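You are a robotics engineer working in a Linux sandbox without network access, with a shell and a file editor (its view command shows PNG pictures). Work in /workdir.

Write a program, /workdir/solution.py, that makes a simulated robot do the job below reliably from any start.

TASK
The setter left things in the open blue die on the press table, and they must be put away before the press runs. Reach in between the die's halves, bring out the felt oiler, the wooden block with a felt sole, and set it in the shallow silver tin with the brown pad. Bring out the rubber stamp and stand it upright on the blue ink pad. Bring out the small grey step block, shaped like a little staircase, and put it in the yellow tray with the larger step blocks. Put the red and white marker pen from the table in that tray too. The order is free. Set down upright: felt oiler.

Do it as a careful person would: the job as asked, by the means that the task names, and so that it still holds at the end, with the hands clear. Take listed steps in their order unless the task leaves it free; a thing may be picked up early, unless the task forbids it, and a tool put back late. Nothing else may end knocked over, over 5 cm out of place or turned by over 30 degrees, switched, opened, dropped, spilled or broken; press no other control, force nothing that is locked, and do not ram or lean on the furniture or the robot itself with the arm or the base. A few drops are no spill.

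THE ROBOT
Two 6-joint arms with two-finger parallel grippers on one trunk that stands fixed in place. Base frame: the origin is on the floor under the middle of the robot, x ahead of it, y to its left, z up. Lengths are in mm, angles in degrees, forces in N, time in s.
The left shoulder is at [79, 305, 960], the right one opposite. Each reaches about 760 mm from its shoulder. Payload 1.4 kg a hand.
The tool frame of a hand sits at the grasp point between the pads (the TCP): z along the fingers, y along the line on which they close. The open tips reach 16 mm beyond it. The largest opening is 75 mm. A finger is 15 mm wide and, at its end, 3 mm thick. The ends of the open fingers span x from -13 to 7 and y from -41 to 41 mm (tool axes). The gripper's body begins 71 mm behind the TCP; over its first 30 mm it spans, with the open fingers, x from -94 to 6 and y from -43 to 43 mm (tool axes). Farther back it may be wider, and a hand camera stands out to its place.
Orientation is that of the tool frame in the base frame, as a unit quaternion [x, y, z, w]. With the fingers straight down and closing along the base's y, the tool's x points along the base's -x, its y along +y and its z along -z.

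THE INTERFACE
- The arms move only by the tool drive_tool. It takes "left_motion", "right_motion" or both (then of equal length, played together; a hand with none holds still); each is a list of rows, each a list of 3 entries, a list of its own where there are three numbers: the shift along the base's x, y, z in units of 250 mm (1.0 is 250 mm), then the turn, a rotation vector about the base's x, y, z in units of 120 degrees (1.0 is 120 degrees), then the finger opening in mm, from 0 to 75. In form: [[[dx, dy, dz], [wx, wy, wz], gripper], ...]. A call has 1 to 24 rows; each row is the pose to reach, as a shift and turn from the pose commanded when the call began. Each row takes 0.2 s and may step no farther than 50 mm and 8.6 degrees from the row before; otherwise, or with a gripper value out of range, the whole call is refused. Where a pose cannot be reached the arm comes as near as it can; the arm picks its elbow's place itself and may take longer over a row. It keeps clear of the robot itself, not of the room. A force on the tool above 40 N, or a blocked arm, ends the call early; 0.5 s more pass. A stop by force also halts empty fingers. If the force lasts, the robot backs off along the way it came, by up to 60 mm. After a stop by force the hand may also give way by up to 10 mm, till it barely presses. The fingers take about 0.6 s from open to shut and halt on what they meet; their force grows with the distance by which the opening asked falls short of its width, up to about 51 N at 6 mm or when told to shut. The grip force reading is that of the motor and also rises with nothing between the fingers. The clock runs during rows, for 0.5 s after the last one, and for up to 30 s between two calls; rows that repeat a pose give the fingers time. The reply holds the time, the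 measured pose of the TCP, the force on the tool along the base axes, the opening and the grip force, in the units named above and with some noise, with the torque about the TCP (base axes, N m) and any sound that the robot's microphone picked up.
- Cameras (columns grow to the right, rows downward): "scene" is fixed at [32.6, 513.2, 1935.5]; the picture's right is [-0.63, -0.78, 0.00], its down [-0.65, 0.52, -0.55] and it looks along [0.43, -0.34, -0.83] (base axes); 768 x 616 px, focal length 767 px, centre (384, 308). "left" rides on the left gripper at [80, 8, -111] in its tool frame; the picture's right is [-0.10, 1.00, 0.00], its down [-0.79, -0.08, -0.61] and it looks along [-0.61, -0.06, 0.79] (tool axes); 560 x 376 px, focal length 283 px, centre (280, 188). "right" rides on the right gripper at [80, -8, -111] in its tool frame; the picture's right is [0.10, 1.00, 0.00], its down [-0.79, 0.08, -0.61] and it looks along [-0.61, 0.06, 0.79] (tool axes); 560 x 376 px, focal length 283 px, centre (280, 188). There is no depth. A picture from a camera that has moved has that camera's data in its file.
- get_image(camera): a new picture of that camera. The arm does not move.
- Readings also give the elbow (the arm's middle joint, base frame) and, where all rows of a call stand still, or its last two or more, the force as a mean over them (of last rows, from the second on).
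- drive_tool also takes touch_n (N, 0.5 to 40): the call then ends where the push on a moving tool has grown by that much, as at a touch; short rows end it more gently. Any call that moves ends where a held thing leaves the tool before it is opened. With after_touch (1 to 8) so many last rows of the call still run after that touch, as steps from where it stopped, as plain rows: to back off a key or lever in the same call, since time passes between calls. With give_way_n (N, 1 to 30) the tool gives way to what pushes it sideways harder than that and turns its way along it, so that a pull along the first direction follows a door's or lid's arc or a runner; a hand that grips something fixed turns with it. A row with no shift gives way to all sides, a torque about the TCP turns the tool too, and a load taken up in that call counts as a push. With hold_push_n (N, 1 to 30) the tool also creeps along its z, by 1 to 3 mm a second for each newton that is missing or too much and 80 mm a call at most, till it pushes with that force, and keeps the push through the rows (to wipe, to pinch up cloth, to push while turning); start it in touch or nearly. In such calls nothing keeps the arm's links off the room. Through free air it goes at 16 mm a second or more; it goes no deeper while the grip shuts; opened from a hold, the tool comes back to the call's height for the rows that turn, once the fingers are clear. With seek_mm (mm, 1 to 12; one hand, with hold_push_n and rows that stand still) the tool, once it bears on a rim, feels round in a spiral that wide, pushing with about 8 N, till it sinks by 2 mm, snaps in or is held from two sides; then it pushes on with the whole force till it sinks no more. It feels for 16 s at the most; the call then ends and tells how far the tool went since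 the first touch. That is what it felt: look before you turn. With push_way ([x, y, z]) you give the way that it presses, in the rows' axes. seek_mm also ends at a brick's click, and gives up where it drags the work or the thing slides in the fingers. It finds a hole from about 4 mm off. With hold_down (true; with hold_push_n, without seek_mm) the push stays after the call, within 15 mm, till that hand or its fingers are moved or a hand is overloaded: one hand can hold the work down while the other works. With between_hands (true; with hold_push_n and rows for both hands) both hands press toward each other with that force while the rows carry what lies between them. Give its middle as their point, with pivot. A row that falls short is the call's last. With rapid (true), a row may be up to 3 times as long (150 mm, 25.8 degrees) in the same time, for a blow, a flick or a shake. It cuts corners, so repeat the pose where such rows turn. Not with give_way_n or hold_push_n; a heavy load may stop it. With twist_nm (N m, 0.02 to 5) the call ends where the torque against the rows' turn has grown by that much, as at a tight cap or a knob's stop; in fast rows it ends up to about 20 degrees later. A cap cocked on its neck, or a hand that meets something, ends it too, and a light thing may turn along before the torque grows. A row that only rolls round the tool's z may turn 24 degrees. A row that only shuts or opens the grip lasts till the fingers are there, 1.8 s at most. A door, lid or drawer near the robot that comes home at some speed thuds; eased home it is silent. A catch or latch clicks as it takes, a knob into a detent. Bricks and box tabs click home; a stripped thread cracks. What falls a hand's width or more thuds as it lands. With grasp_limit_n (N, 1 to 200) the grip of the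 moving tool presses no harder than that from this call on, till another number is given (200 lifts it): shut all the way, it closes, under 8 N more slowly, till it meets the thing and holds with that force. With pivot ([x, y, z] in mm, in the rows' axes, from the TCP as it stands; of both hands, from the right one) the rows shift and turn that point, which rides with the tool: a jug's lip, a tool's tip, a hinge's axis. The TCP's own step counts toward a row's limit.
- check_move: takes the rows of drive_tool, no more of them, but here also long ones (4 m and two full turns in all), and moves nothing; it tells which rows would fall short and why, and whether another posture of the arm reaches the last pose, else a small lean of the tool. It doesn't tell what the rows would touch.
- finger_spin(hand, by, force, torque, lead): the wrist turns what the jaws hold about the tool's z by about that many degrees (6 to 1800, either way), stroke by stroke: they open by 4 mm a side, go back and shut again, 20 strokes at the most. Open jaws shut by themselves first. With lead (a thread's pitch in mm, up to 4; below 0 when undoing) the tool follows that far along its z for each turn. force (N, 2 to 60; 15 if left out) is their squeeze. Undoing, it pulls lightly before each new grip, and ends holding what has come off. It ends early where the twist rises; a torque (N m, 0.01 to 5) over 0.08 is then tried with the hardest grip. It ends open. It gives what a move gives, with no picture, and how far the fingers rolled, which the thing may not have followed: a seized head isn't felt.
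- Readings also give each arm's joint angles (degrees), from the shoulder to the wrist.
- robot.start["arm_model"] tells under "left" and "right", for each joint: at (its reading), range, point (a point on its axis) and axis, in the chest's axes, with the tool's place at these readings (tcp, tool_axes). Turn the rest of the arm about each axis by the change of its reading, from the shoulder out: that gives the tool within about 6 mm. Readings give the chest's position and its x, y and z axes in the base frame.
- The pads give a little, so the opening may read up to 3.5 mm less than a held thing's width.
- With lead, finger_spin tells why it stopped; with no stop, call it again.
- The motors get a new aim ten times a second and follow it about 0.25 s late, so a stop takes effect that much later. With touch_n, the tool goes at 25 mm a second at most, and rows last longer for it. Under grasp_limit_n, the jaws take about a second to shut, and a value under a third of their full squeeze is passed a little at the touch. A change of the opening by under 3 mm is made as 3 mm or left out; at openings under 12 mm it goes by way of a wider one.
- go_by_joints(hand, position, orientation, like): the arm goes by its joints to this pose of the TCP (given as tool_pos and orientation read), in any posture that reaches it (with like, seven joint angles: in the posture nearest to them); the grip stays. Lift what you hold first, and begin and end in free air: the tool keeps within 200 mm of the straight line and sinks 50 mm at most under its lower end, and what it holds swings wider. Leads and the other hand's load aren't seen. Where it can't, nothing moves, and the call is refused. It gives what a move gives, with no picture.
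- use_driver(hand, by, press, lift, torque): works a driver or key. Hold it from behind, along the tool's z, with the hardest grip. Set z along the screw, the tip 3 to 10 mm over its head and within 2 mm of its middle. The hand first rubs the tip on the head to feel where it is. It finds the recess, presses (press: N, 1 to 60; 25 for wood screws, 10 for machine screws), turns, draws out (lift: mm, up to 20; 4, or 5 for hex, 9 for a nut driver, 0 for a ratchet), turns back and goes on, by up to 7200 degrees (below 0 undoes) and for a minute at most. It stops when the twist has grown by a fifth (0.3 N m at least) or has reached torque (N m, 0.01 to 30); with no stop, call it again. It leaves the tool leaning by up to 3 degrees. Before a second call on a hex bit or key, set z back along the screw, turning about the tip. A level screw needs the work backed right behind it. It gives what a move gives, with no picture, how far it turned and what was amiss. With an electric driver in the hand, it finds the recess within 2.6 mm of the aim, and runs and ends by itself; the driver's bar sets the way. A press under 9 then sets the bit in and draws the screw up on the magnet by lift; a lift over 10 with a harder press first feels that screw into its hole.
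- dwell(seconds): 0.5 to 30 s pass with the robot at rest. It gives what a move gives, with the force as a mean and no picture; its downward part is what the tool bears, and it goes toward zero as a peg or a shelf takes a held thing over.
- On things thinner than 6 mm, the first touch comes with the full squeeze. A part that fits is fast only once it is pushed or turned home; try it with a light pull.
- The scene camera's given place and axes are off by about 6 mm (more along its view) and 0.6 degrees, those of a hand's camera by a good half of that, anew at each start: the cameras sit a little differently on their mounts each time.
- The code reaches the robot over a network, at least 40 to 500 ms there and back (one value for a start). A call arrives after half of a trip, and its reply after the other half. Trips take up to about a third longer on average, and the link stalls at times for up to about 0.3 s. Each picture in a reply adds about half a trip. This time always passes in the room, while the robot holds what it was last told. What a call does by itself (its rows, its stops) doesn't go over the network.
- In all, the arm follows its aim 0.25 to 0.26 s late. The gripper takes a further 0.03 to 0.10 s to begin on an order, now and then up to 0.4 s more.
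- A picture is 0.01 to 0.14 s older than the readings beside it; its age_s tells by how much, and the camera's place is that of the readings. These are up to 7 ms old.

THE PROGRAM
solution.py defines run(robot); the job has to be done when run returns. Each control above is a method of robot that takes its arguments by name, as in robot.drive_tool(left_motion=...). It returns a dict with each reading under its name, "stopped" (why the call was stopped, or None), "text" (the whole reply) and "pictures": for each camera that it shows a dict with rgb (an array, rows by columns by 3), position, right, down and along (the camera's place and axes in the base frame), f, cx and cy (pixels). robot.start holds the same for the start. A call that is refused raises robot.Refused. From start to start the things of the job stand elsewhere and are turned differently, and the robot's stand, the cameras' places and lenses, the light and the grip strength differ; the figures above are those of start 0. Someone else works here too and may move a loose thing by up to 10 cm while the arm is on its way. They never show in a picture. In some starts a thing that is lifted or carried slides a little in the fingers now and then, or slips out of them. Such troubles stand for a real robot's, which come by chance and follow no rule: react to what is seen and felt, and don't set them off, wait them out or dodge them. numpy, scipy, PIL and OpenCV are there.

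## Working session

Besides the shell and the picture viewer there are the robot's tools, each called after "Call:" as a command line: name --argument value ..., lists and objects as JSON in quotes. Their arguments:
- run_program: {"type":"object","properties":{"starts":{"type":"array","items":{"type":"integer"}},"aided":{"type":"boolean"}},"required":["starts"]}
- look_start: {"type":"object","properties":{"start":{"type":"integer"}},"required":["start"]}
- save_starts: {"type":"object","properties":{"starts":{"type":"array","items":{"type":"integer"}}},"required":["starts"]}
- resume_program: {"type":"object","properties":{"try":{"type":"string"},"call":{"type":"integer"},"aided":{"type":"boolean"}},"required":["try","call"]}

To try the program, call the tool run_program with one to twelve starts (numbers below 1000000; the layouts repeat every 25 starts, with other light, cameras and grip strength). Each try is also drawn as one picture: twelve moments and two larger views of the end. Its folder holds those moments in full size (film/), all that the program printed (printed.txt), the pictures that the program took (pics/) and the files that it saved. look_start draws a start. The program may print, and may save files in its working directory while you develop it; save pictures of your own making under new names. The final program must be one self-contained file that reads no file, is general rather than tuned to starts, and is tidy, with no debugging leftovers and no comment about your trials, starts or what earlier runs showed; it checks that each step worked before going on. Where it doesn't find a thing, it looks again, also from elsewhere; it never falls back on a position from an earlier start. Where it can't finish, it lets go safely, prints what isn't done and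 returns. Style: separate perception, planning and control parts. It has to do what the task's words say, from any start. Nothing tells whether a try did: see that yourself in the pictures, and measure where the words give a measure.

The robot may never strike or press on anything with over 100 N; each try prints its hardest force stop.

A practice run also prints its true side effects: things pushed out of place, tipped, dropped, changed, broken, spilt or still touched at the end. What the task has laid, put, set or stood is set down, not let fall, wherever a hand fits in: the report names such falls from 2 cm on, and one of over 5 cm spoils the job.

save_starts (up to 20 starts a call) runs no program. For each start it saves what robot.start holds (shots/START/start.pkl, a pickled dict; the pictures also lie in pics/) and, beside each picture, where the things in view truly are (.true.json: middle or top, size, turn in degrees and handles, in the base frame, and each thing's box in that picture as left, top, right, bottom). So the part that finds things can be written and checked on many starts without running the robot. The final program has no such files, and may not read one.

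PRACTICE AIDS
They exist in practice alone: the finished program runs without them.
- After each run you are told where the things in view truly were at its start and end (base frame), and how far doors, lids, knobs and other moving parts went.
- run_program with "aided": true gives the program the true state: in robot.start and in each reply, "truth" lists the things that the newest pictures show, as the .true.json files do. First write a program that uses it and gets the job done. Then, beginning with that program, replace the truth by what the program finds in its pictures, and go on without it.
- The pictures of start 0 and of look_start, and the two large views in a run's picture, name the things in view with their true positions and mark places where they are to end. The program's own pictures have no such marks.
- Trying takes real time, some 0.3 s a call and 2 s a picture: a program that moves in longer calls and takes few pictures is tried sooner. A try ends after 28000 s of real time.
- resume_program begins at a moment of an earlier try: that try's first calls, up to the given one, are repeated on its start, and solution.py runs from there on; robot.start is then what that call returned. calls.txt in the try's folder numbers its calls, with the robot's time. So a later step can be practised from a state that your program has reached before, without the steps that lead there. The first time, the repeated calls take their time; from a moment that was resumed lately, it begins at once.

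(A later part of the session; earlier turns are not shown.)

```bash
cd /workdir; cat src/40_perception.py src/45_search.py
```

```text
# ----------------------------------------------------------------------------
# Perception: laying the models' outlines over the pictures
# ----------------------------------------------------------------------------

# hue, the saturations over which the paint fades in and out, and its width
HUES = {
    "tan": (70, (0.10, 0.22), (0.62, 0.80), 0.08),
    "yellow": (80, (0.42, 0.65), (3, 4), 0.18),
    "red": (32, (0.20, 0.40), (3, 4), 0.15),
    "blue": (246, (0.18, 0.33), (3, 4), 0.08),
    "teal": (217, (0.08, 0.20), (0.45, 0.60), 0.07),
}
CHROMA = np.float32([[1, -1, 0], [1, 1, -2]]).T / np.float32([2, 6]) ** 0.5
BLURS = (6.0, 3.0, 1.5)


def blurred(image, sigma):
    return cv2.GaussianBlur(image, (0, 0), sigma)


class Guess:
    """A pose with the ways in which it may be off.

    Each twist is a shift and a turn; value tells how much of each is applied.
    """

    def __init__(self, pose, twists=(), covariance=()):
        self.start, self.twists = pose, np.reshape(twists, (-1, 6))
        self.covariance = np.reshape(covariance, (len(self.twists),) * 2)
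        self.value = np.zeros(len(self.twists))

    @staticmethod
    def around(pose, spreads, axes=np.eye(3)):
        """Free along and about the given axes, by the six spreads that are not 0."""
        spreads = np.array(spreads, float)
        free = spreads > 0
        return Guess(pose, np.kron(np.eye(2), axes.T)[free], np.diag(spreads[free] ** 2))

    @property
    def pose(self):
        twist = self.value @ self.twists
        return Pose(self.start.p + twist[:3], turn(twist[3:]) @ self.start.R)

    def motion(self, points):
        """How the points move with each freedom: points by 3 by freedoms."""
        arms = np.radians(points - self.pose.p)[:, None]
        return (self.twists[:, :3] + np.cross(self.twists[:, 3:], arms)).swapaxes(1, 2)


class Picture:
    """An image with its camera, its edges and a likelihood map for each paint."""

    def __init__(self, shot):
        self.f, self.centre = shot["f"], np.array([shot["cx"], shot["cy"]]) - 0.5
        self.size = np.array(shot["rgb"].shape[1::-1])
        self.camera = Pose(shot["position"], np.array([shot[k] for k in ("right", "down", "along")]).T)
        self.blind = np.zeros(self.size[::-1], np.uint8)
        logs = blurred(np.log(shot["rgb"].astype(np.float32) + 8), 0.7)
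        light, chroma = logs.mean(2), logs @ CHROMA
        some = chroma[::4, ::4].reshape(-1, 2)
        chroma -= np.median(some[np.argsort((some ** 2).sum(1))[:len(some) // 2]], axis=0)
        self.tones = np.dstack([light, 1.5 * chroma])
        self.layers = self._layers(light, blurred(chroma, 0.8))
        self._soft = {}

    def _layers(self, light, chroma):
        dx, dy = (cv2.Sobel(self.tones, -1, *order, scale=1 / 8) for order in ((1, 0), (0, 1)))
        xx, yy, xy = (dx * dx).sum(2), (dy * dy).sum(2), (dx * dy).sum(2)
        self.grain = max(0.012, 1.5 * np.median(xx + yy) ** 0.5)
        power = xx + yy + self.grain ** 2
        layers = [(xx - yy) / power, 2 * xy / power]
        for hue, rise, fall, width in HUES.values():
            along, off = np.moveaxis(chroma @ about_z(hue)[:2, :2].astype(np.float32), 2, 0)
            layers.append(ramp(along, *rise) * (1 - ramp(along, *fall))
                          * np.exp(-0.5 * (off / width) ** 2))
        grey = 1 - ramp(np.linalg.norm(chroma, axis=2), 0.2, 0.45)
        small = cv2.resize(light, None, fx=0.125, fy=0.125, interpolation=cv2.INTER_AREA)
        lighter = light - cv2.resize(blurred(small, 4), tuple(self.size))
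        layers += [grey * (1 - ramp(light, 5.35, 5.5)), grey * ramp(lighter, 0.15, 0.5),
                   ramp(-lighter, 0.2, 0.7), grey * ramp(xx + yy, 0, 9 * self.grain ** 2), 0 * grey]
        return np.array(layers, np.float32)

    def project(self, points):
        local = self.camera.inward(points)
        return self.centre + self.f * local[..., :2] / np.maximum(local[..., 2:], 1e-3)

    def depth(self, points):
        return self.camera.inward(points)[..., 2]

    def ray(self, pixel):
        return self.camera.R @ np.r_[(np.asarray(pixel) - self.centre) / self.f, 1]

    def shows(self, points):
        """Which points lie in the picture, outside the part that the robot covers."""
        pixels = self.project(points)
        inside = ((pixels > 3) & (pixels < self.size - 4)).all(-1) & (self.depth(points) > 30)
        column, row = pixels[inside].round().astype(int).T
        inside[inside] = self.blind[row, column] == 0
        return inside

    def cover(self, points, margin):
        """Ignore the part of the picture that the hull of the points covers."""
        hull = cv2.convexHull(self.project(points).clip(-3000, 3000).astype(np.int32))
        cv2.fillConvexPoly(self.blind, hull, 1)
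        cv2.polylines(self.blind, [hull], True, 1, 2 * margin + 1)
        self._soft = {}

    def read(self, layers, pixels, blur=0.0):
        """The values of the given layers at the pixels; 0 beyond the picture."""
        if blur not in self._soft:
            soft = self.layers * (self.blind == 0)
            soft = np.array([blurred(layer, blur) for layer in soft]) if blur else soft
            self._soft[blur] = np.pad(soft, ((0, 0), (1, 1), (1, 1))).ravel()
        width, height = self.size + 2
        column = (pixels[..., 0] + 1.5).clip(0, width - 1).astype(np.int32)
        row = (pixels[..., 1] + 1.5).clip(0, height - 1).astype(np.int32)
        return self._soft[blur][(layers * height + row) * width + column]

    def hidden(self, points, bodies):
        hidden = np.zeros(len(points), bool)
        for body in bodies:
            rest = np.flatnonzero(~hidden)
            hidden[rest] = body.entry(self.camera.p, points[rest], -0.35) < 1
        return hidden


class Outline:
    """Points on the visible edges of a shape, in its own frame.

    cores are points on the inner side of the edges, rim tells the silhouette from
    the creases, and share is the part of the whole outline that is in view.
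    """

    def __init__(self, guess, points, tangents, cores, paints, rim, share=1.0):
        self.guess, self.points, self.tangents, self.cores = guess, points, tangents, cores
        self.paints, self.rim, self.share = paints, rim, share

    def __len__(self):
        return len(self.points)

    @staticmethod
    def of_shape(picture, shape, guess, screens=(), most=300):
        pose = guess.pose
        facing = (shape.sides * (pose.inward(picture.camera.p) - shape.points)[:, None]).sum(2) > 0
        rim = facing[:, 0] != facing[:, 1]
        chosen = np.flatnonzero(rim | (shape.creases & facing.all(1)))
        points = pose.outward(shape.points[chosen])
        own = ~picture.hidden(points, [Body(shape, pose)])
        chosen, points = chosen[own], points[own]
        seen = picture.shows(points)
        seen[seen] = ~picture.hidden(points[seen], screens)
        chosen, pixels = chosen[seen], picture.project(points[seen])
        for cell in (2, 3, 4, 6, 8, 12, 16):
            kept = np.unique((pixels // cell) @ (1, 4096), return_index=True)[1]
            if len(kept) <= most:
                break
        chosen = chosen[kept]
        return Outline(guess, shape.points[chosen], shape.tangents[chosen], shape.cores[chosen],
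                       shape.layers[chosen], rim[chosen], seen.mean() if len(seen) else 0.0)

    @staticmethod
    def of_lines(lines, count=20):
        shares = np.linspace(0, 1, count)[:, None, None]
        points = (lines[:, 0] + shares * (lines[:, 1] - lines[:, 0])).reshape(-1, 3)
        tangents = np.tile(unit(lines[:, 1] - lines[:, 0]), (count, 1))
        return Outline(Guess(Pose()), points, tangents, points,
                       np.full(len(points), LAYERS.index("plain")), np.zeros(len(points), bool))

    def drawn(self, picture):
        """The points in the room, their pixels, the outward normals and the cores' pixels."""
        pose = self.guess.pose
        points = pose.outward(self.points)
        pixels, cores = picture.project(points), picture.project(pose.outward(self.cores))
        normals = unit(picture.project(points + self.tangents @ pose.R.T) - pixels)[:, ::-1] * (-1, 1)
        normals[((pixels - cores) * normals).sum(1) < 0] *= -1
        return points, pixels, normals, cores

    def probes(self, picture, blur):
        """Where to read which layer, and with what weight, to tell how well it lies."""
        _, pixels, normals, cores = self.drawn(picture)
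        room = ((pixels - cores) * normals).sum(1, keepdims=True)
        inside = pixels - normals * np.minimum(1 + blur, room)
        nx, ny = normals.T
        zero = np.zeros(len(self), int)
        return (np.array([zero, zero + 1, self.paints, self.paints, self.paints]),
                np.array([pixels, pixels, inside, (pixels + cores) / 2, pixels + normals * (1 + blur)]),
                np.array([nx * nx - ny * ny, 2 * nx * ny, zero + 0.4, zero + 0.3, self.rim * -0.6]))

    def quality(self, picture):
        """From 0 to 1: how much of the outline lies on edges and around the right paint."""
        if len(self) < 12:
            return 0.0
        layers, pixels, weights = self.probes(picture, 1.5)
        normals = self.drawn(picture)[2]
        edges = np.max([(picture.read(layers[:2], pixels[:2] + step * normals) * weights[:2]).sum(0)
                        for step in (-0.8, 0, 0.8)], axis=0).clip(0)
        painted = self.paints != LAYERS.index("plain")
        paint = picture.read(layers[2:4], pixels[2:4]).mean(0)[painted].mean() if painted.any() else 1
        return float(edges.mean() * (0.2 + 0.8 * ramp(paint, 0, 0.7)))


class Fit:
    """Moves a camera and some outlines, each within its freedoms, onto a picture's edges."""

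    def __init__(self, picture, camera, outlines):
        self.picture, self.camera = picture, camera
        self.outlines = [outline for outline in outlines if len(outline)]
        self.guesses = [camera] + [outline.guess for outline in self.outlines]
        self.ends = np.cumsum([len(guess.value) for guess in self.guesses])
        self.prior = np.linalg.inv(block_diag(*[guess.covariance for guess in self.guesses]))

    @property
    def value(self):
        return np.concatenate([guess.value for guess in self.guesses])

    @value.setter
    def value(self, value):
        for guess, part in zip(self.guesses, np.split(value, self.ends[:-1])):
            guess.value = part
        self.picture.camera = self.camera.pose

    def _linearised(self):
        """Pixels, normals, pixels per mm, and how the pixels move with the freedoms."""
        picture, parts = self.picture, []
        for k, outline in enumerate(self.outlines):
            points, pixels, normals, _ = outline.drawn(picture)
            motion = np.zeros((len(points), 3, self.ends[-1]))
            motion[..., :self.ends[0]] = -self.camera.motion(points)
            motion[..., self.ends[k]:self.ends[k + 1]] = outline.guess.motion(points)
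            scale, axes = picture.f / picture.depth(points), picture.camera.R.T
            lens = axes[:2] - ((pixels - picture.centre) / picture.f)[..., None] * axes[2]
            parts.append((pixels, normals, scale, scale[:, None, None] * lens @ motion))
        return [np.concatenate(column) for column in zip(*parts)]

    def coarse(self, blurs=BLURS, most=4000):
        """Scatter trial poses over the blurred picture and keep the best; gives its score."""
        random = np.random.default_rng(0)
        start = self.value
        _, normals, _, slopes = self._linearised()
        across = (normals[..., None] * slopes).sum(1)
        sharpness = across.T @ across / len(across)
        best, earlier = start[None], self.prior
        for blur in blurs:
            layers, pixels, weights = (np.concatenate(column, axis=1) for column in zip(
                *[outline.probes(self.picture, blur) for outline in self.outlines]))
            later = self.prior + sharpness / blur ** 2
            for information in (earlier, later):
                cells = np.sqrt(np.linalg.det(later) / np.linalg.det(information))
                count = int(np.clip(12 * cells, most / 16, most))
                noise = random.normal(size=(count, len(start))) @ np.linalg.inv(
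                    np.linalg.cholesky(information))
                trials = np.vstack([best, best[np.arange(count) % len(best)] + noise])
                moves = np.float32(slopes @ (trials - start).T).transpose(2, 0, 1)
                read = self.picture.read(layers, np.float32(pixels) + moves[:, None], blur)
                scores = (read * np.float32(weights)).sum((1, 2)) / len(normals)
                scores -= 0.002 * ((trials @ self.prior) * trials).sum(1)
                best = trials[np.argsort(-scores)[:8]]
            earlier = later
        self.value = best[0]
        return scores.max()

    def _edges(self, pixels, normals, reach):
        """The likeliest edge across each outline point, and how clear it is."""
        picture, steps = self.picture, np.arange(-reach - 1, reach + 1.01, 0.5)
        line = pixels[:, None] + steps[:, None] * normals[:, None]
        tones = np.mean([cv2.remap(picture.tones, np.float32(line + side * normals[:, None, ::-1] * (-1, 1)),
                                   None, cv2.INTER_LINEAR, borderMode=cv2.BORDER_REPLICATE)
                         for side in (-1.5, 0, 1.5)], axis=0)
        slope = np.linalg.norm(tones[:, 2:] - tones[:, :-2], axis=2)
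        before, peak, after = slope[:, :-2], slope[:, 1:-1], slope[:, 2:]
        steps, line = steps[2:-2], line[:, 2:-2]
        paints, rim = (np.concatenate([getattr(outline, name) for outline in self.outlines])[:, None]
                       for name in ("paints", "rim"))
        border = (picture.read(paints, line - 2 * normals[:, None])
                  - picture.read(paints, line + 2 * normals[:, None])).clip(0) * rim
        clarity = (peak >= np.maximum(before, after)) * peak / (peak + 3 * picture.grain) * (1 + 2 * border)
        at = np.arange(len(pixels)), (clarity * np.exp(-(steps / reach) ** 2)).argmax(1)
        bend = np.minimum(before[at] - 2 * peak[at] + after[at], -1e-6)
        offsets = steps[at[1]] + (0.25 * (before[at] - after[at]) / bend).clip(-0.5, 0.5)
        return pixels + offsets[:, None] * normals, clarity[at]

    def fine(self, reaches=(5, 4, 3, 2)):
        """Pull the outlines onto the nearest edges; gives the covariance that is left."""
        for reach in reaches:
            edges, clarity = self._edges(*self._linearised()[:2], reach)
            for _ in range(2):
                pixels, normals, scale, slopes = self._linearised()
                misses = ((edges - pixels) * normals).sum(1)
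                across = (normals[..., None] * slopes).sum(1)
                weights = clarity / (1 + (3 * misses / reach) ** 2) / (4 + 2 * scale ** 2)
                information = self.prior + across.T @ (across * weights[:, None])
                self.value = self.value + np.linalg.solve(
                    information, across.T @ (weights * misses) - self.prior @ self.value)
        return np.linalg.inv(information)


GOOD, SURE = 0.62, 0.76


class Match(namedtuple("Match", "quality pose share")):
    """How well a thing fits at a pose, and how much of it is in view there."""

    @property
    def good(self):
        return self.quality > GOOD and self.share > 0.3

    @property
    def worth(self):
        return self.quality * self.share ** 0.25


NO_MATCH = Match(0.0, None, 0.0)


def find_press(picture):
    """The press in a scene picture, or None; the picture's camera is corrected by it."""
    given, trials = picture.camera, []
    for x, y in grid(range(480, 760, 90), range(-450, 451, 90)):
        guess = Guess.around(Pose([x, y, TABLE_HEIGHT]), [35, 35, 0, 0, 0, 2])
        outline = Outline.of_shape(picture, PRESS, guess, most=250)
        if len(outline) > 80:
            trials.append((Fit(picture, Guess(given), [outline]).coarse(BLURS[:1], 400), guess.pose))
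    results = []
    for _, pose in sorted(trials, key=lambda trial: -trial[0])[:4]:
        picture.camera = given
        camera = Guess.around(given, [4, 4, 6, 0.45, 0.45, 0.45], given.R)
        guess = Guess.around(pose, [15, 15, 0, 0, 0, 1])
        Fit(picture, camera, [Outline.of_shape(picture, PRESS, guess)]).coarse()
        outline = Outline.of_shape(picture, PRESS, guess, most=900)
        Fit(picture, camera, [outline]).fine()
        results.append((outline.quality(picture), guess.pose, camera.pose))
    quality, pose, picture.camera = max(results, key=lambda result: result[0], default=(0, None, given))
    return Body(PRESS, pose) if quality > 0.45 else None


def level_places(bodies, spacing=12.0):
    """Points on the free, level tops of the bodies, in front of the press's back half."""
    places = []
    for body in bodies:
        for solid in body.shape.solids:
            low, high = solid.low, np.minimum(solid.high, (260, np.inf, np.inf))
            if (high - low)[:2].min() > 40 and body.pose.R[2, 2] > 0.95:
                places.append(body.pose.outward(grid(
                    *[np.arange(low[k] + spacing / 2, high[k], spacing) for k in (0, 1)], [high[2]])))
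    places = np.vstack(places)
    places = places[(places[:, 2] > TABLE_HEIGHT - 1) & (places[:, 2] < TABLE_HEIGHT + DIE_HEIGHT + 5)]
    for body in bodies:
        places = places[body.distance(places + 8 * UP) > 4]
    return places


def likely_places(picture, kind, places, screens, count):
    """The places over which the picture shows a patch of the kind's key paint."""
    key = kind.solids[0]
    raised = places + kind.middle[2] * UP
    seen = picture.shows(raised)
    seen[seen] = ~picture.hidden(raised[seen], screens)
    places, raised = places[seen], raised[seen]
    pixels = picture.project(raised)
    ring = about_z(np.arange(0, 360, 45))[:, :2, 0]
    radii = picture.f / picture.depth(raised)[:, None, None] * key.radius
    inner, outer = (picture.read(LAYERS.index(kind.key), pixels[:, None] + share * radii * ring, 3.0).mean(1)
                    for share in (0.3, 1.5))
    scores, chosen = inner - 0.6 * outer, []
    while len(chosen) < count and len(scores) and scores.max() > 0.08:
        chosen.append(places[scores.argmax()])
        scores[np.linalg.norm(places - chosen[-1], axis=1) < 0.6 * key.radius] = 0
    return chosen


def blurs_for(picture, kind, pose):
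    """The blurs that suit the size at which the thing appears."""
    size = kind.radius * picture.f / max(picture.depth(pose.p), 30)
    return BLURS if size > 55 else BLURS[1:]


def match(picture, kind, pose, screens, spreads=(5, 5, 1.5, 0, 0, 4)):
    """Fit a thing that lies near the pose, behind the screens."""
    camera = Guess(picture.camera)
    guess = Guess.around(pose, spreads)
    outline = Outline.of_shape(picture, kind, guess, screens, most=150)
    if len(outline) < 12:
        return Match(0.0, pose, 0.0)
    Fit(picture, camera, [outline]).coarse(blurs_for(picture, kind, pose), 600)
    outline = Outline.of_shape(picture, kind, guess, screens)
    if len(outline) < 12:
        return Match(0.0, pose, 0.0)
    Fit(picture, camera, [outline]).fine((4, 3, 2))
    return Match(outline.quality(picture), guess.pose, outline.share)


def overlaps(body, others, depth=5.0):
    points = np.vstack([body.corners, body.middle])
    return any(other.distance(points).min() < -depth or
               (other.shape is not PRESS and body.distance(other.middle[None])[0] < 0) for other in others)


def search(picture, kind, places, screens, rests, count=6):
    """The best fit of a thing at any of the places, lying in any of the given ways."""
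    trials, key = [], kind.solids[0]
    for place in likely_places(picture, kind, places, screens, count):
        for rest, period in rests:
            for yaw in range(0, period, 20):
                pose = Pose(place, about_z(yaw)) @ rest
                pose = pose.shifted((place - pose.outward(key.middle)) * (1, 1, 0))
                spread = max(8, key.radius / 4)
                guess = Guess.around(pose, [spread, spread, 0, 0, 0, 7])
                outline = Outline.of_shape(picture, kind, guess, most=90)
                if len(outline) >= 12:
                    fit = Fit(picture, Guess(picture.camera), [outline])
                    score = fit.coarse(blurs_for(picture, kind, pose)[:2], 120)
                    trials.append((score * outline.share ** 0.5, guess.pose))
    trials.sort(key=lambda trial: -trial[0])
    poses = (pose for _, pose in trials if not overlaps(Body(kind, pose), screens, 8))
    results = [match(picture, kind, pose, screens) for pose in itertools.islice(poses, 8)]
    return max(results, key=lambda result: result.worth, default=NO_MATCH)
```

```bash
cd /workdir; cat src/47_eyes.py src/50_planning.py
```

```text
class Room:
    """What is known of the press and of the loose things."""

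    def __init__(self, press):
        self.press, self.things, self.blocks = press, {}, []

    def bodies(self, without=None):
        return [self.press, *self.blocks,
                *[body for kind, body in self.things.items() if kind is not without]]

    def put(self, kind, pose):
        """Note where a thing is; what lies in the tray goes along with it."""
        if kind is TRAY and TRAY in self.things:
            tray = self.things[TRAY]
            for body in self.bodies(TRAY)[1:]:
                if within(body.middle, tray):
                    body.pose = pose @ tray.pose.inverse() @ body.pose
        self.things[kind] = Body(kind, pose)


def within(points, tray):
    """Which points are inside the tray, below its rim."""
    return (np.abs(tray.pose.inward(points) - TRAY.middle) < TRAY.corners.max(0) - TRAY.middle).all(-1)


class Eyes:
    """Takes the pictures and keeps the room and the arms' errors up to date from them."""

    def __init__(self, robot, arms):
        self.robot, self.arms = robot, arms
        self.room = self.scene_camera = None

    def _take(self, camera):
        return Picture(self.robot.get_image(camera=camera)["pictures"][camera])

    def learn_mount(self, arm):
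        """Find where the camera truly sits on the hand, from the open fingers that it sees."""
        arm.rest(1.0)
        picture = self._take(arm.side)
        arm.stated_mount = arm.linkage.forward(arm.reading).inverse() @ picture.camera
        camera = Guess.around(arm.stated_mount, [3, 3, 4.5, 0.35, 0.35, 0.35], arm.stated_mount.R)
        picture.camera = camera.pose
        fingers = Outline.of_lines(FINGER_LINES * (1, arm.mirror, 1))
        fit = Fit(picture, camera, [fingers])
        fit.coarse()
        fit.fine()
        quality = fingers.quality(picture)
        log("mount", arm.side, camera.value, round(quality, 2))
        if quality > arm.mount_quality:
            arm.mount, arm.mount_quality = camera.pose, quality

    def scene_picture(self):
        picture = self._take("scene")
        picture.camera = self.scene_camera or picture.camera
        for arm in self.arms:
            middles, radii = arm.balls_at(arm.joints, arm.balls())
            for middle, radius in zip(middles, radii + 10):
                if picture.depth(middle) > 100:
                    picture.cover(middle + radius * about_z(np.arange(0, 360, 45))[:, 0]
                                  @ picture.camera.R.T, 0)
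        return picture

    def find_press(self):
        picture = self.scene_picture()
        press = find_press(picture)
        if press:
            self.room, self.scene_camera = Room(press), picture.camera
        return press is not None

    def look_over_scene(self, wanted=()):
        """Check the known things in the scene picture and look for the wanted ones."""
        picture = self.scene_picture()
        return set(self._recognise(picture, wanted, faint=(BLOCK,)))

    def look_from_hand(self, arm, wanted=()):
        """The same with a hand's camera, which also tells where the hand truly is."""
        for _ in range(2):
            picture = self._take(arm.side)
            moved = arm.note_camera(picture.camera)
            if moved < 1.5:
                break
        picture.camera = arm.mount
        hand = Body(hand_shape(arm.gap, arm.mirror), Pose())
        if arm.held:
            self._check_grip(picture, arm, hand)
        for body in filter(None, (hand, arm.held)):
            for solid in body.shape.solids:
                picture.cover(body.pose.outward(solid.points), 3)

        camera = arm.camera_guess()
        registered = self._register(picture, camera)
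        seen = self._recognise(picture, wanted)
        bodies = self.room.bodies()
        guesses = {kind: Guess.around(self.room.things[kind].pose, [20, 20, 0.7, 0, 0, 10])
                   for kind in seen}
        outlines = [Outline.of_shape(picture, kind, guess, self.room.bodies(kind))
                    for kind, guess in guesses.items()]
        if registered:
            outlines.append(Outline.of_shape(picture, PRESS, Guess(bodies[0].pose), bodies[1:], 500))
        if sum(map(len, outlines)) > 20:
            covariance = Fit(picture, camera, outlines).fine((3, 2))
            arm.correct(camera.value, covariance[:len(camera.value), :len(camera.value)])
            for kind, guess in guesses.items():
                self.room.put(kind, guess.pose)
        trace(picture, self.room, arm, registered, seen)
        return set(seen)

    def _register(self, picture, camera):
        """Correct a hand camera's pose by the press; tells whether that worked."""
        press, *others = self.room.bodies()
        picture.camera = camera.pose
        for stage in (Fit.coarse, Fit.fine):
            outline = Outline.of_shape(picture, PRESS, Guess(press.pose), others)
            if len(outline) < 40:
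                break
            stage(Fit(picture, camera, [outline]))
        else:
            log("  register", round(outline.quality(picture), 2), len(outline), camera.value)
            if outline.quality(picture) > 0.45:
                return True
        camera.value = 0 * camera.value
        picture.camera = camera.pose
        return False

    def _check_grip(self, picture, arm, hand):
        """Measure how the held thing sits in the fingers, where it may have slid or swung."""
        kind, results = arm.held.shape, []
        for swing in (0, 18, -18, 36, -36, 54, -54, 72, -72):
            pose = Pose(R=turns(LEFT, swing)) @ arm.held.pose
            results.append(match(picture, kind, pose, [hand], [5, 1.5, 5, 2.5, 6, 2.5]))
            if results[-1].quality > SURE:
                break
        best = max(results, key=lambda result: result.quality)
        log("  grip", round(best.quality, 2), round(best.share, 2), len(results), *arm.held.pose.offset(best.pose))
        if best.good:
            arm.held = Body(kind, best.pose)

    def _recognise(self, picture, wanted, faint=()):
        """The kinds that the picture shows, each noted at its place."""
        room, seen = self.room, []
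        for kind in LOOSE:
            known, screens = room.things.get(kind), room.bodies(kind)
            if kind is TRAY:
                screens = [body for body in screens if not (known and within(body.middle, known))]
            result = match(picture, kind, known.pose, screens) if known else NO_MATCH
            gone = result.share > 0.7 and kind not in faint
            if not result.good and (kind in wanted or gone):
                log("  miss", kind.name, round(result.quality, 2), round(result.share, 2))
                result = self._search(picture, kind, screens)
            if known and result.share or kind in wanted:
                log("  see", kind.name, round(result.quality, 2), round(result.share, 2))
            if result.good and (kind not in faint or result.quality > SURE):
                room.put(kind, result.pose)
                seen.append(kind)
                if kind is TRAY:
                    self._find_blocks(picture, TRAY in wanted)
        return seen

    def _search(self, picture, kind, screens):
        places = level_places(screens if kind in CARRIED else screens[:1])
        if kind not in CARRIED:
            places = places[places[:, 2] < TABLE_HEIGHT + 5]
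        if kind in self.room.things:
            places = places[np.linalg.norm((places - self.room.things[kind].middle)[:, :2], axis=1) < 220]
        result = search(picture, kind, places, screens, kind.rests[:1])
        if result.quality < SURE and len(kind.rests) > 1:
            result = max(result, search(picture, kind, places, screens, kind.rests[1:], 4),
                         key=lambda result: result.worth)
        return result

    def _find_blocks(self, picture, look_for_more):
        room = self.room
        for block in room.blocks:
            result = match(picture, LARGE_BLOCK, block.pose,
                           [body for body in room.bodies() if body is not block])
            if result.good:
                block.pose = result.pose
        while look_for_more:
            screens = room.bodies()
            places = level_places(screens[1:], 8.0)
            places = places[within(places, room.things[TRAY])]
            result = search(picture, LARGE_BLOCK, places, screens, LARGE_BLOCK.rests, 3)
            log("  large", round(result.quality, 2), round(result.share, 2))
            look_for_more = result.good
            if result.good:
                room.blocks.append(Body(LARGE_BLOCK, result.pose))


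# ----------------------------------------------------------------------------
# Planning: where to look from, how to grip, where to set down and which way to go
# ----------------------------------------------------------------------------

# Places to set a thing down: its poses, their costs, the height from which it is
# lowered, and how far from upright the hand may lean there.
Places = namedtuple("Places", "poses costs hover lean")
Option = namedtuple("Option", "cost arm grip place")
RELEASE_PLAY = 14.0


def pointing(pitch, yaw):
    """The tool's orientation, raised by pitch from straight down and turned by yaw."""
    return about_z(yaw) @ turns(LEFT, 180 - np.asarray(pitch, float))


def backed_off(tool, share=1.0):
    """The pose from which the hand comes to a grip, and to which it withdraws."""
    return tool.shifted(share * (25 * UP - 60 * tool.R[..., 2]))


def pick_poses(tool):
    return [tool, backed_off(tool, 0.4), backed_off(tool), tool.shifted(22 * UP)]


def strain(arm, joints):
    """The cost of postures; without end near the joints' limits and the stretched arm."""
    joints = joints - arm.error[:6]
    margin = np.minimum(joints - arm.linkage.low, arm.linkage.high - joints)
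    base, _, elbow, _, swing, roll = np.moveaxis(joints, -1, 0)
    fine = (margin.min(-1) > 3) & (elbow > 27) & (np.abs(swing - 90) < 66) & (np.abs(base) < 110)
    cost = (3 * np.exp(-margin.clip(0) / 7).sum(-1) + 6 * np.exp((27 - elbow) / 9)
            + ((swing - 90) / 40) ** 2 + (roll / 110) ** 2)
    return np.where(fine, cost, np.inf)


def clearances(arm, joints, hand, bodies):
    """How far each ball of the arm stays from the bodies, beyond what it has to."""
    middles, radii = arm.balls_at(joints, hand)
    points = middles.reshape(-1, 3)
    gaps = np.min([body.distance(points, 80.0) for body in bodies + [STAND]], axis=0)
    return gaps.reshape(middles.shape[:-1]) - radii - 8 * ramp(radii, 3, 20)


def cheapest(arm, tools, costs, passing, hand, bodies):
    """The tool poses that the arm can take and pass, best first, as (cost, index)."""
    costs = costs + strain(arm, arm.joints_for(tools))
    order, ready = np.argsort(costs)[:min(np.isfinite(costs).sum(), 6000)], []
    for first in range(0, len(order), 100):
        batch = order[first:first + 100]
        while ready and ready[0][0] < costs[batch[0]] + 3:
            yield heapq.heappop(ready)
        joints = np.stack([arm.joints_for(poses) for poses in passing(tools[batch])], 1)
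        strains = strain(arm, joints)
        fine = np.isfinite(strains).all(1)
        if fine.any():
            slack = clearances(arm, joints[fine], hand, bodies).min(1)
            totals = (costs[batch[fine]] + strains[fine].max(1) - strains[fine, 0]
                      + 1.5 * np.exp(-slack.clip(0) / 7).sum(1))
            for total, index, free in zip(totals, batch[fine], slack.min(1) > -0.5):
                if free:
                    heapq.heappush(ready, (total, index))
    yield from sorted(ready)


class FloorMap:
    """How far each point of a level surface is from its rim and from what stands on it."""

    CELL, CORNER, CELLS = 2.0, np.array([100.0, -1300.0]), (1300, 500)

    def __init__(self, bodies, level):
        free = np.zeros(self.CELLS, np.uint8)
        parts = [(body.pose.outward(solid.points), solid) for body in bodies for solid in body.shape.solids]
        for points, solid in sorted(parts, key=lambda part: part[0][:, 2].max()):
            top = points[:, 2].max()
            if top > level - 2.5 and points[:, 2].min() < level + 130:
                cv2.fillConvexPoly(free, cv2.convexHull(self._cells(points)),
                                   int(top < level + 2.5 and solid.paint != "black"))
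        self.room = cv2.distanceTransform(free, cv2.DIST_L2, 3) * self.CELL

    def _cells(self, points):
        cells = ((points[..., :2] - self.CORNER) / self.CELL).round()
        return cells.astype(np.int32)

    def clearance(self, kind, poses):
        cells = self._cells(poses.outward(kind.skin)).clip(0, np.array(self.CELLS[::-1]) - 1)
        return self.room[cells[..., 1], cells[..., 0]].min(-1)


class Planner:
    def __init__(self, room, arms):
        self.room, self.arms = room, arms

    def _free_places(self, kind, frame, points, rests, least, wanted):
        """Poses at the points of the frame that leave some room around the thing."""
        floor = FloorMap(self.room.bodies(kind), frame.outward(points[0])[2])
        points = frame.outward(points)
        cells = floor._cells(points).clip(0, np.array(floor.CELLS[::-1]) - 1)
        points = points[floor.room[cells[:, 1], cells[:, 0]] > least + 8]
        poses, costs = [], []
        for number, (rest, _) in enumerate(rests):
            for yaw in range(0, 360, 15):
                trials = Pose(points, frame.R @ about_z(yaw)) @ rest
                clearance = floor.clearance(kind, trials)
                poses.append(trials[clearance > least])
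                costs.append(10 * np.exp((least - clearance[clearance > least]) / wanted) + 2 * (number > 0))
        return Pose.joined(poses), np.concatenate(costs)

    def goals(self, kind, home):
        """The places at which a thing counts as put away in its home."""
        frame = self.room.things[home].pose
        if home is TRAY:
            points = grid(range(-66, 67, 6), range(-96, 97, 6), [4])
            return Places(*self._free_places(kind, frame, points, kind.rests[:4], 3, 6), 88, 35)
        yaws = grid((0, 180) if home is INK_PAD else (0, 90, 180, 270), (-16, -8, 0, 8, 16))
        costs = (yaws[:, 1] / 8) ** 2 + 4 * (yaws[:, 0] % 180 > 0)
        return Places(frame @ Pose(home.solids[0].high * UP, about_z(yaws.sum(1))), costs, 55, 35)

    def waysides(self, kind, near):
        """Free places on the table at which a thing can be left for another grip."""
        points = grid(TABLE_EDGE + np.array([50, 65, 80, 110, 150, 190]), range(-900, 901, 15), [0])
        poses, costs = self._free_places(kind, self.room.press.pose, points, kind.rests[:3], 8, 12)
        costs = costs + np.linalg.norm(poses.p - near, axis=1) / 100 + 10 * (poses.R[:, 2, 2] < 0.9)
        return Places(poses, costs, 55, 110)

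    def picks(self, arm, thing, most=36):
        """The best grips with which the arm can take the thing, as (cost, index)."""
        kind = thing.shape
        return list(itertools.islice(cheapest(
            arm, thing.pose @ kind.grips, kind.grip_costs, pick_poses,
            hand_balls(kind.opening(kind.widths.max())), self.room.bodies(kind)), most))

    def placings(self, arm, kind, grips, costs, places, width):
        """The ways to set a thing down with any of the grips, best first."""
        def passing(tool):
            return [tool, backed_off(tool, 0.3), backed_off(tool, 0.6), backed_off(tool),
                    tool.shifted(places.hover * 0.4 * UP), tool.shifted(places.hover * UP)]

        down = -np.einsum("pk,gk->pg", places.poses.R[:, 2], grips.R[..., 2])
        near = np.linalg.norm(places.poses.p - arm.linkage.points[0], axis=1)[:, None] < 720
        place, grip = np.nonzero((down > np.cos(np.radians(places.lean))) & near)
        totals = costs[grip] + places.costs[place]
        kept = np.argsort(totals)[:120000]
        place, grip = place[kept], grip[kept]
        for cost, k in cheapest(arm, places.poses[place] @ grips[grip], totals[kept], passing,
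                                hand_balls(min(FULL_OPENING, width + RELEASE_PLAY)), self.room.bodies(kind)):
            yield Option(cost, arm, grip[k], places.poses[place[k]])

    def _options(self, thing, places):
        """The ways to bring the thing to one of the places in one grip, best first."""
        def with_arm(arm):
            kind, picks = thing.shape, self.picks(arm, thing, 150 if len(places.poses) < 100 else 36)
            if picks:
                costs, indices = map(np.array, zip(*picks))
                for option in self.placings(arm, kind, kind.grips[indices], costs, places,
                                            kind.widths[indices].max()):
                    yield option._replace(grip=indices[option.grip])

        return heapq.merge(*map(with_arm, self.arms), key=lambda option: option.cost)

    def first_move(self, thing, goals, stops):
        """The first grip of a way to the goals with so many stops on the table, or None."""
        if not stops:
            return next(self._options(thing, goals), None)
        tried, plans = [], []
        for option in self._options(thing, self.waysides(thing.shape, goals.poses.p.mean(0))):
            if any(far < 70 and angle < 35 for far, angle in map(option.place.apart, tried)):
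                continue
            tried.append(option.place)
            rest = self.first_move(Body(thing.shape, option.place), goals, stops - 1)
            if rest:
                plans.append(option._replace(cost=option.cost + rest.cost))
            if len(plans) >= (4 if stops == 1 else 1) or len(tried) >= 16:
                break
        return min(plans, key=lambda option: option.cost, default=None)

    def viewpoints(self, target, ignoring=None):
        """Postures from which a hand's camera sees the point, best first, as (arm, joints)."""
        options, bodies = [], self.room.bodies()
        spots = target + np.vstack([np.eye(3), -np.eye(3)]) * (25, 25, 12)
        for arm in self.arms:
            pitch, yaw, distance = grid(range(0, 80, 6), range(-45, 46, 15), (230, 270, 320)).T
            R = pointing(pitch, yaw + heading(target - arm.linkage.points[0]))
            sight = R @ arm.mount.R @ unit(np.array([0, -0.27, 1]))
            eyes = target - distance[:, None] * sight
            tools = Pose(eyes - R @ arm.mount.p, R)
            costs = (6 * (1 + sight[:, 2]) + np.abs(distance - 270) / 50 + 20 * (sight[:, 2] > -0.08)
                     + 3 * arm.parked + np.abs(yaw) / 30)
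            for cost, k in itertools.islice(
                    cheapest(arm, tools, costs, lambda tool: [tool], arm.balls(), bodies), 25):
                hidden = np.min([body.entry(eyes[k], spots) for body in self.room.bodies(ignoring)], 0) < 0.97
                options.append((cost + 25 * hidden.mean(), arm, tools[k]))
        return [option[1:] for option in sorted(options, key=lambda option: option[0])]

    def route(self, arm, goal):
        """A smooth, free path of joint angles from the arm's posture to the goal, or None."""
        start, hand, bodies = arm.joints, arm.balls(), self.room.bodies()
        random = np.random.default_rng(0)
        t = np.linspace(0, 1, 31)[:, None]
        line = start + t * (goal - start)
        bows = np.hstack([3 * t * (1 - t) ** 2, 3 * t ** 2 * (1 - t)])
        ends = clearances(arm, line[[0, -1]], hand, bodies)
        best = (np.inf, None)
        for spread, count in ((0, 1), (10, 30), (22, 40), (22, 40), (40, 60), (40, 60), (40, 60)):
            bends = random.normal(size=(count, 2, 6)) + random.normal(size=(count, 1, 6))
            paths = line + bows @ (bends * spread * (0.5, 0.8, 0.8, 0.8, 0.3, 0.3))
            worst = strain(arm, paths[:, 2:-2]).max(1)
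            paths = paths[np.isfinite(worst) | (spread == 0)]
            if not len(paths):
                continue
            tools = arm.pose_at(paths)
            gone = np.linalg.norm(np.diff(tools.p, axis=1, prepend=tools.p[:, :1]), axis=2).cumsum(1)[..., None]
            wanted = np.minimum(np.minimum(ends[0] + 0.2 * gone, ends[1] + 0.2 * (gone[:, -1:] - gone)), 22)
            slack = clearances(arm, paths, hand, bodies)
            short = (wanted - slack).max((1, 2)).clip(0)
            costs = gone[:, -1, 0] / 40 + short + np.abs(paths - line).max((1, 2)) / 10
            if arm.held:
                beyond = TABLE_EDGE + 50 - self.room.press.pose.inward(tools.p)[..., 0]
                costs += beyond.max(1).clip(0) / 5
            costs[(slack < np.minimum(wanted - 2, 5)).any((1, 2))] = np.inf
            k = costs.argmin()
            if costs[k] < best[0]:
                best = (costs[k], paths[k], short[k])
            if best[1] is not None and best[2] < (3 if spread < 20 else 8):
                break
        return best[1]
```

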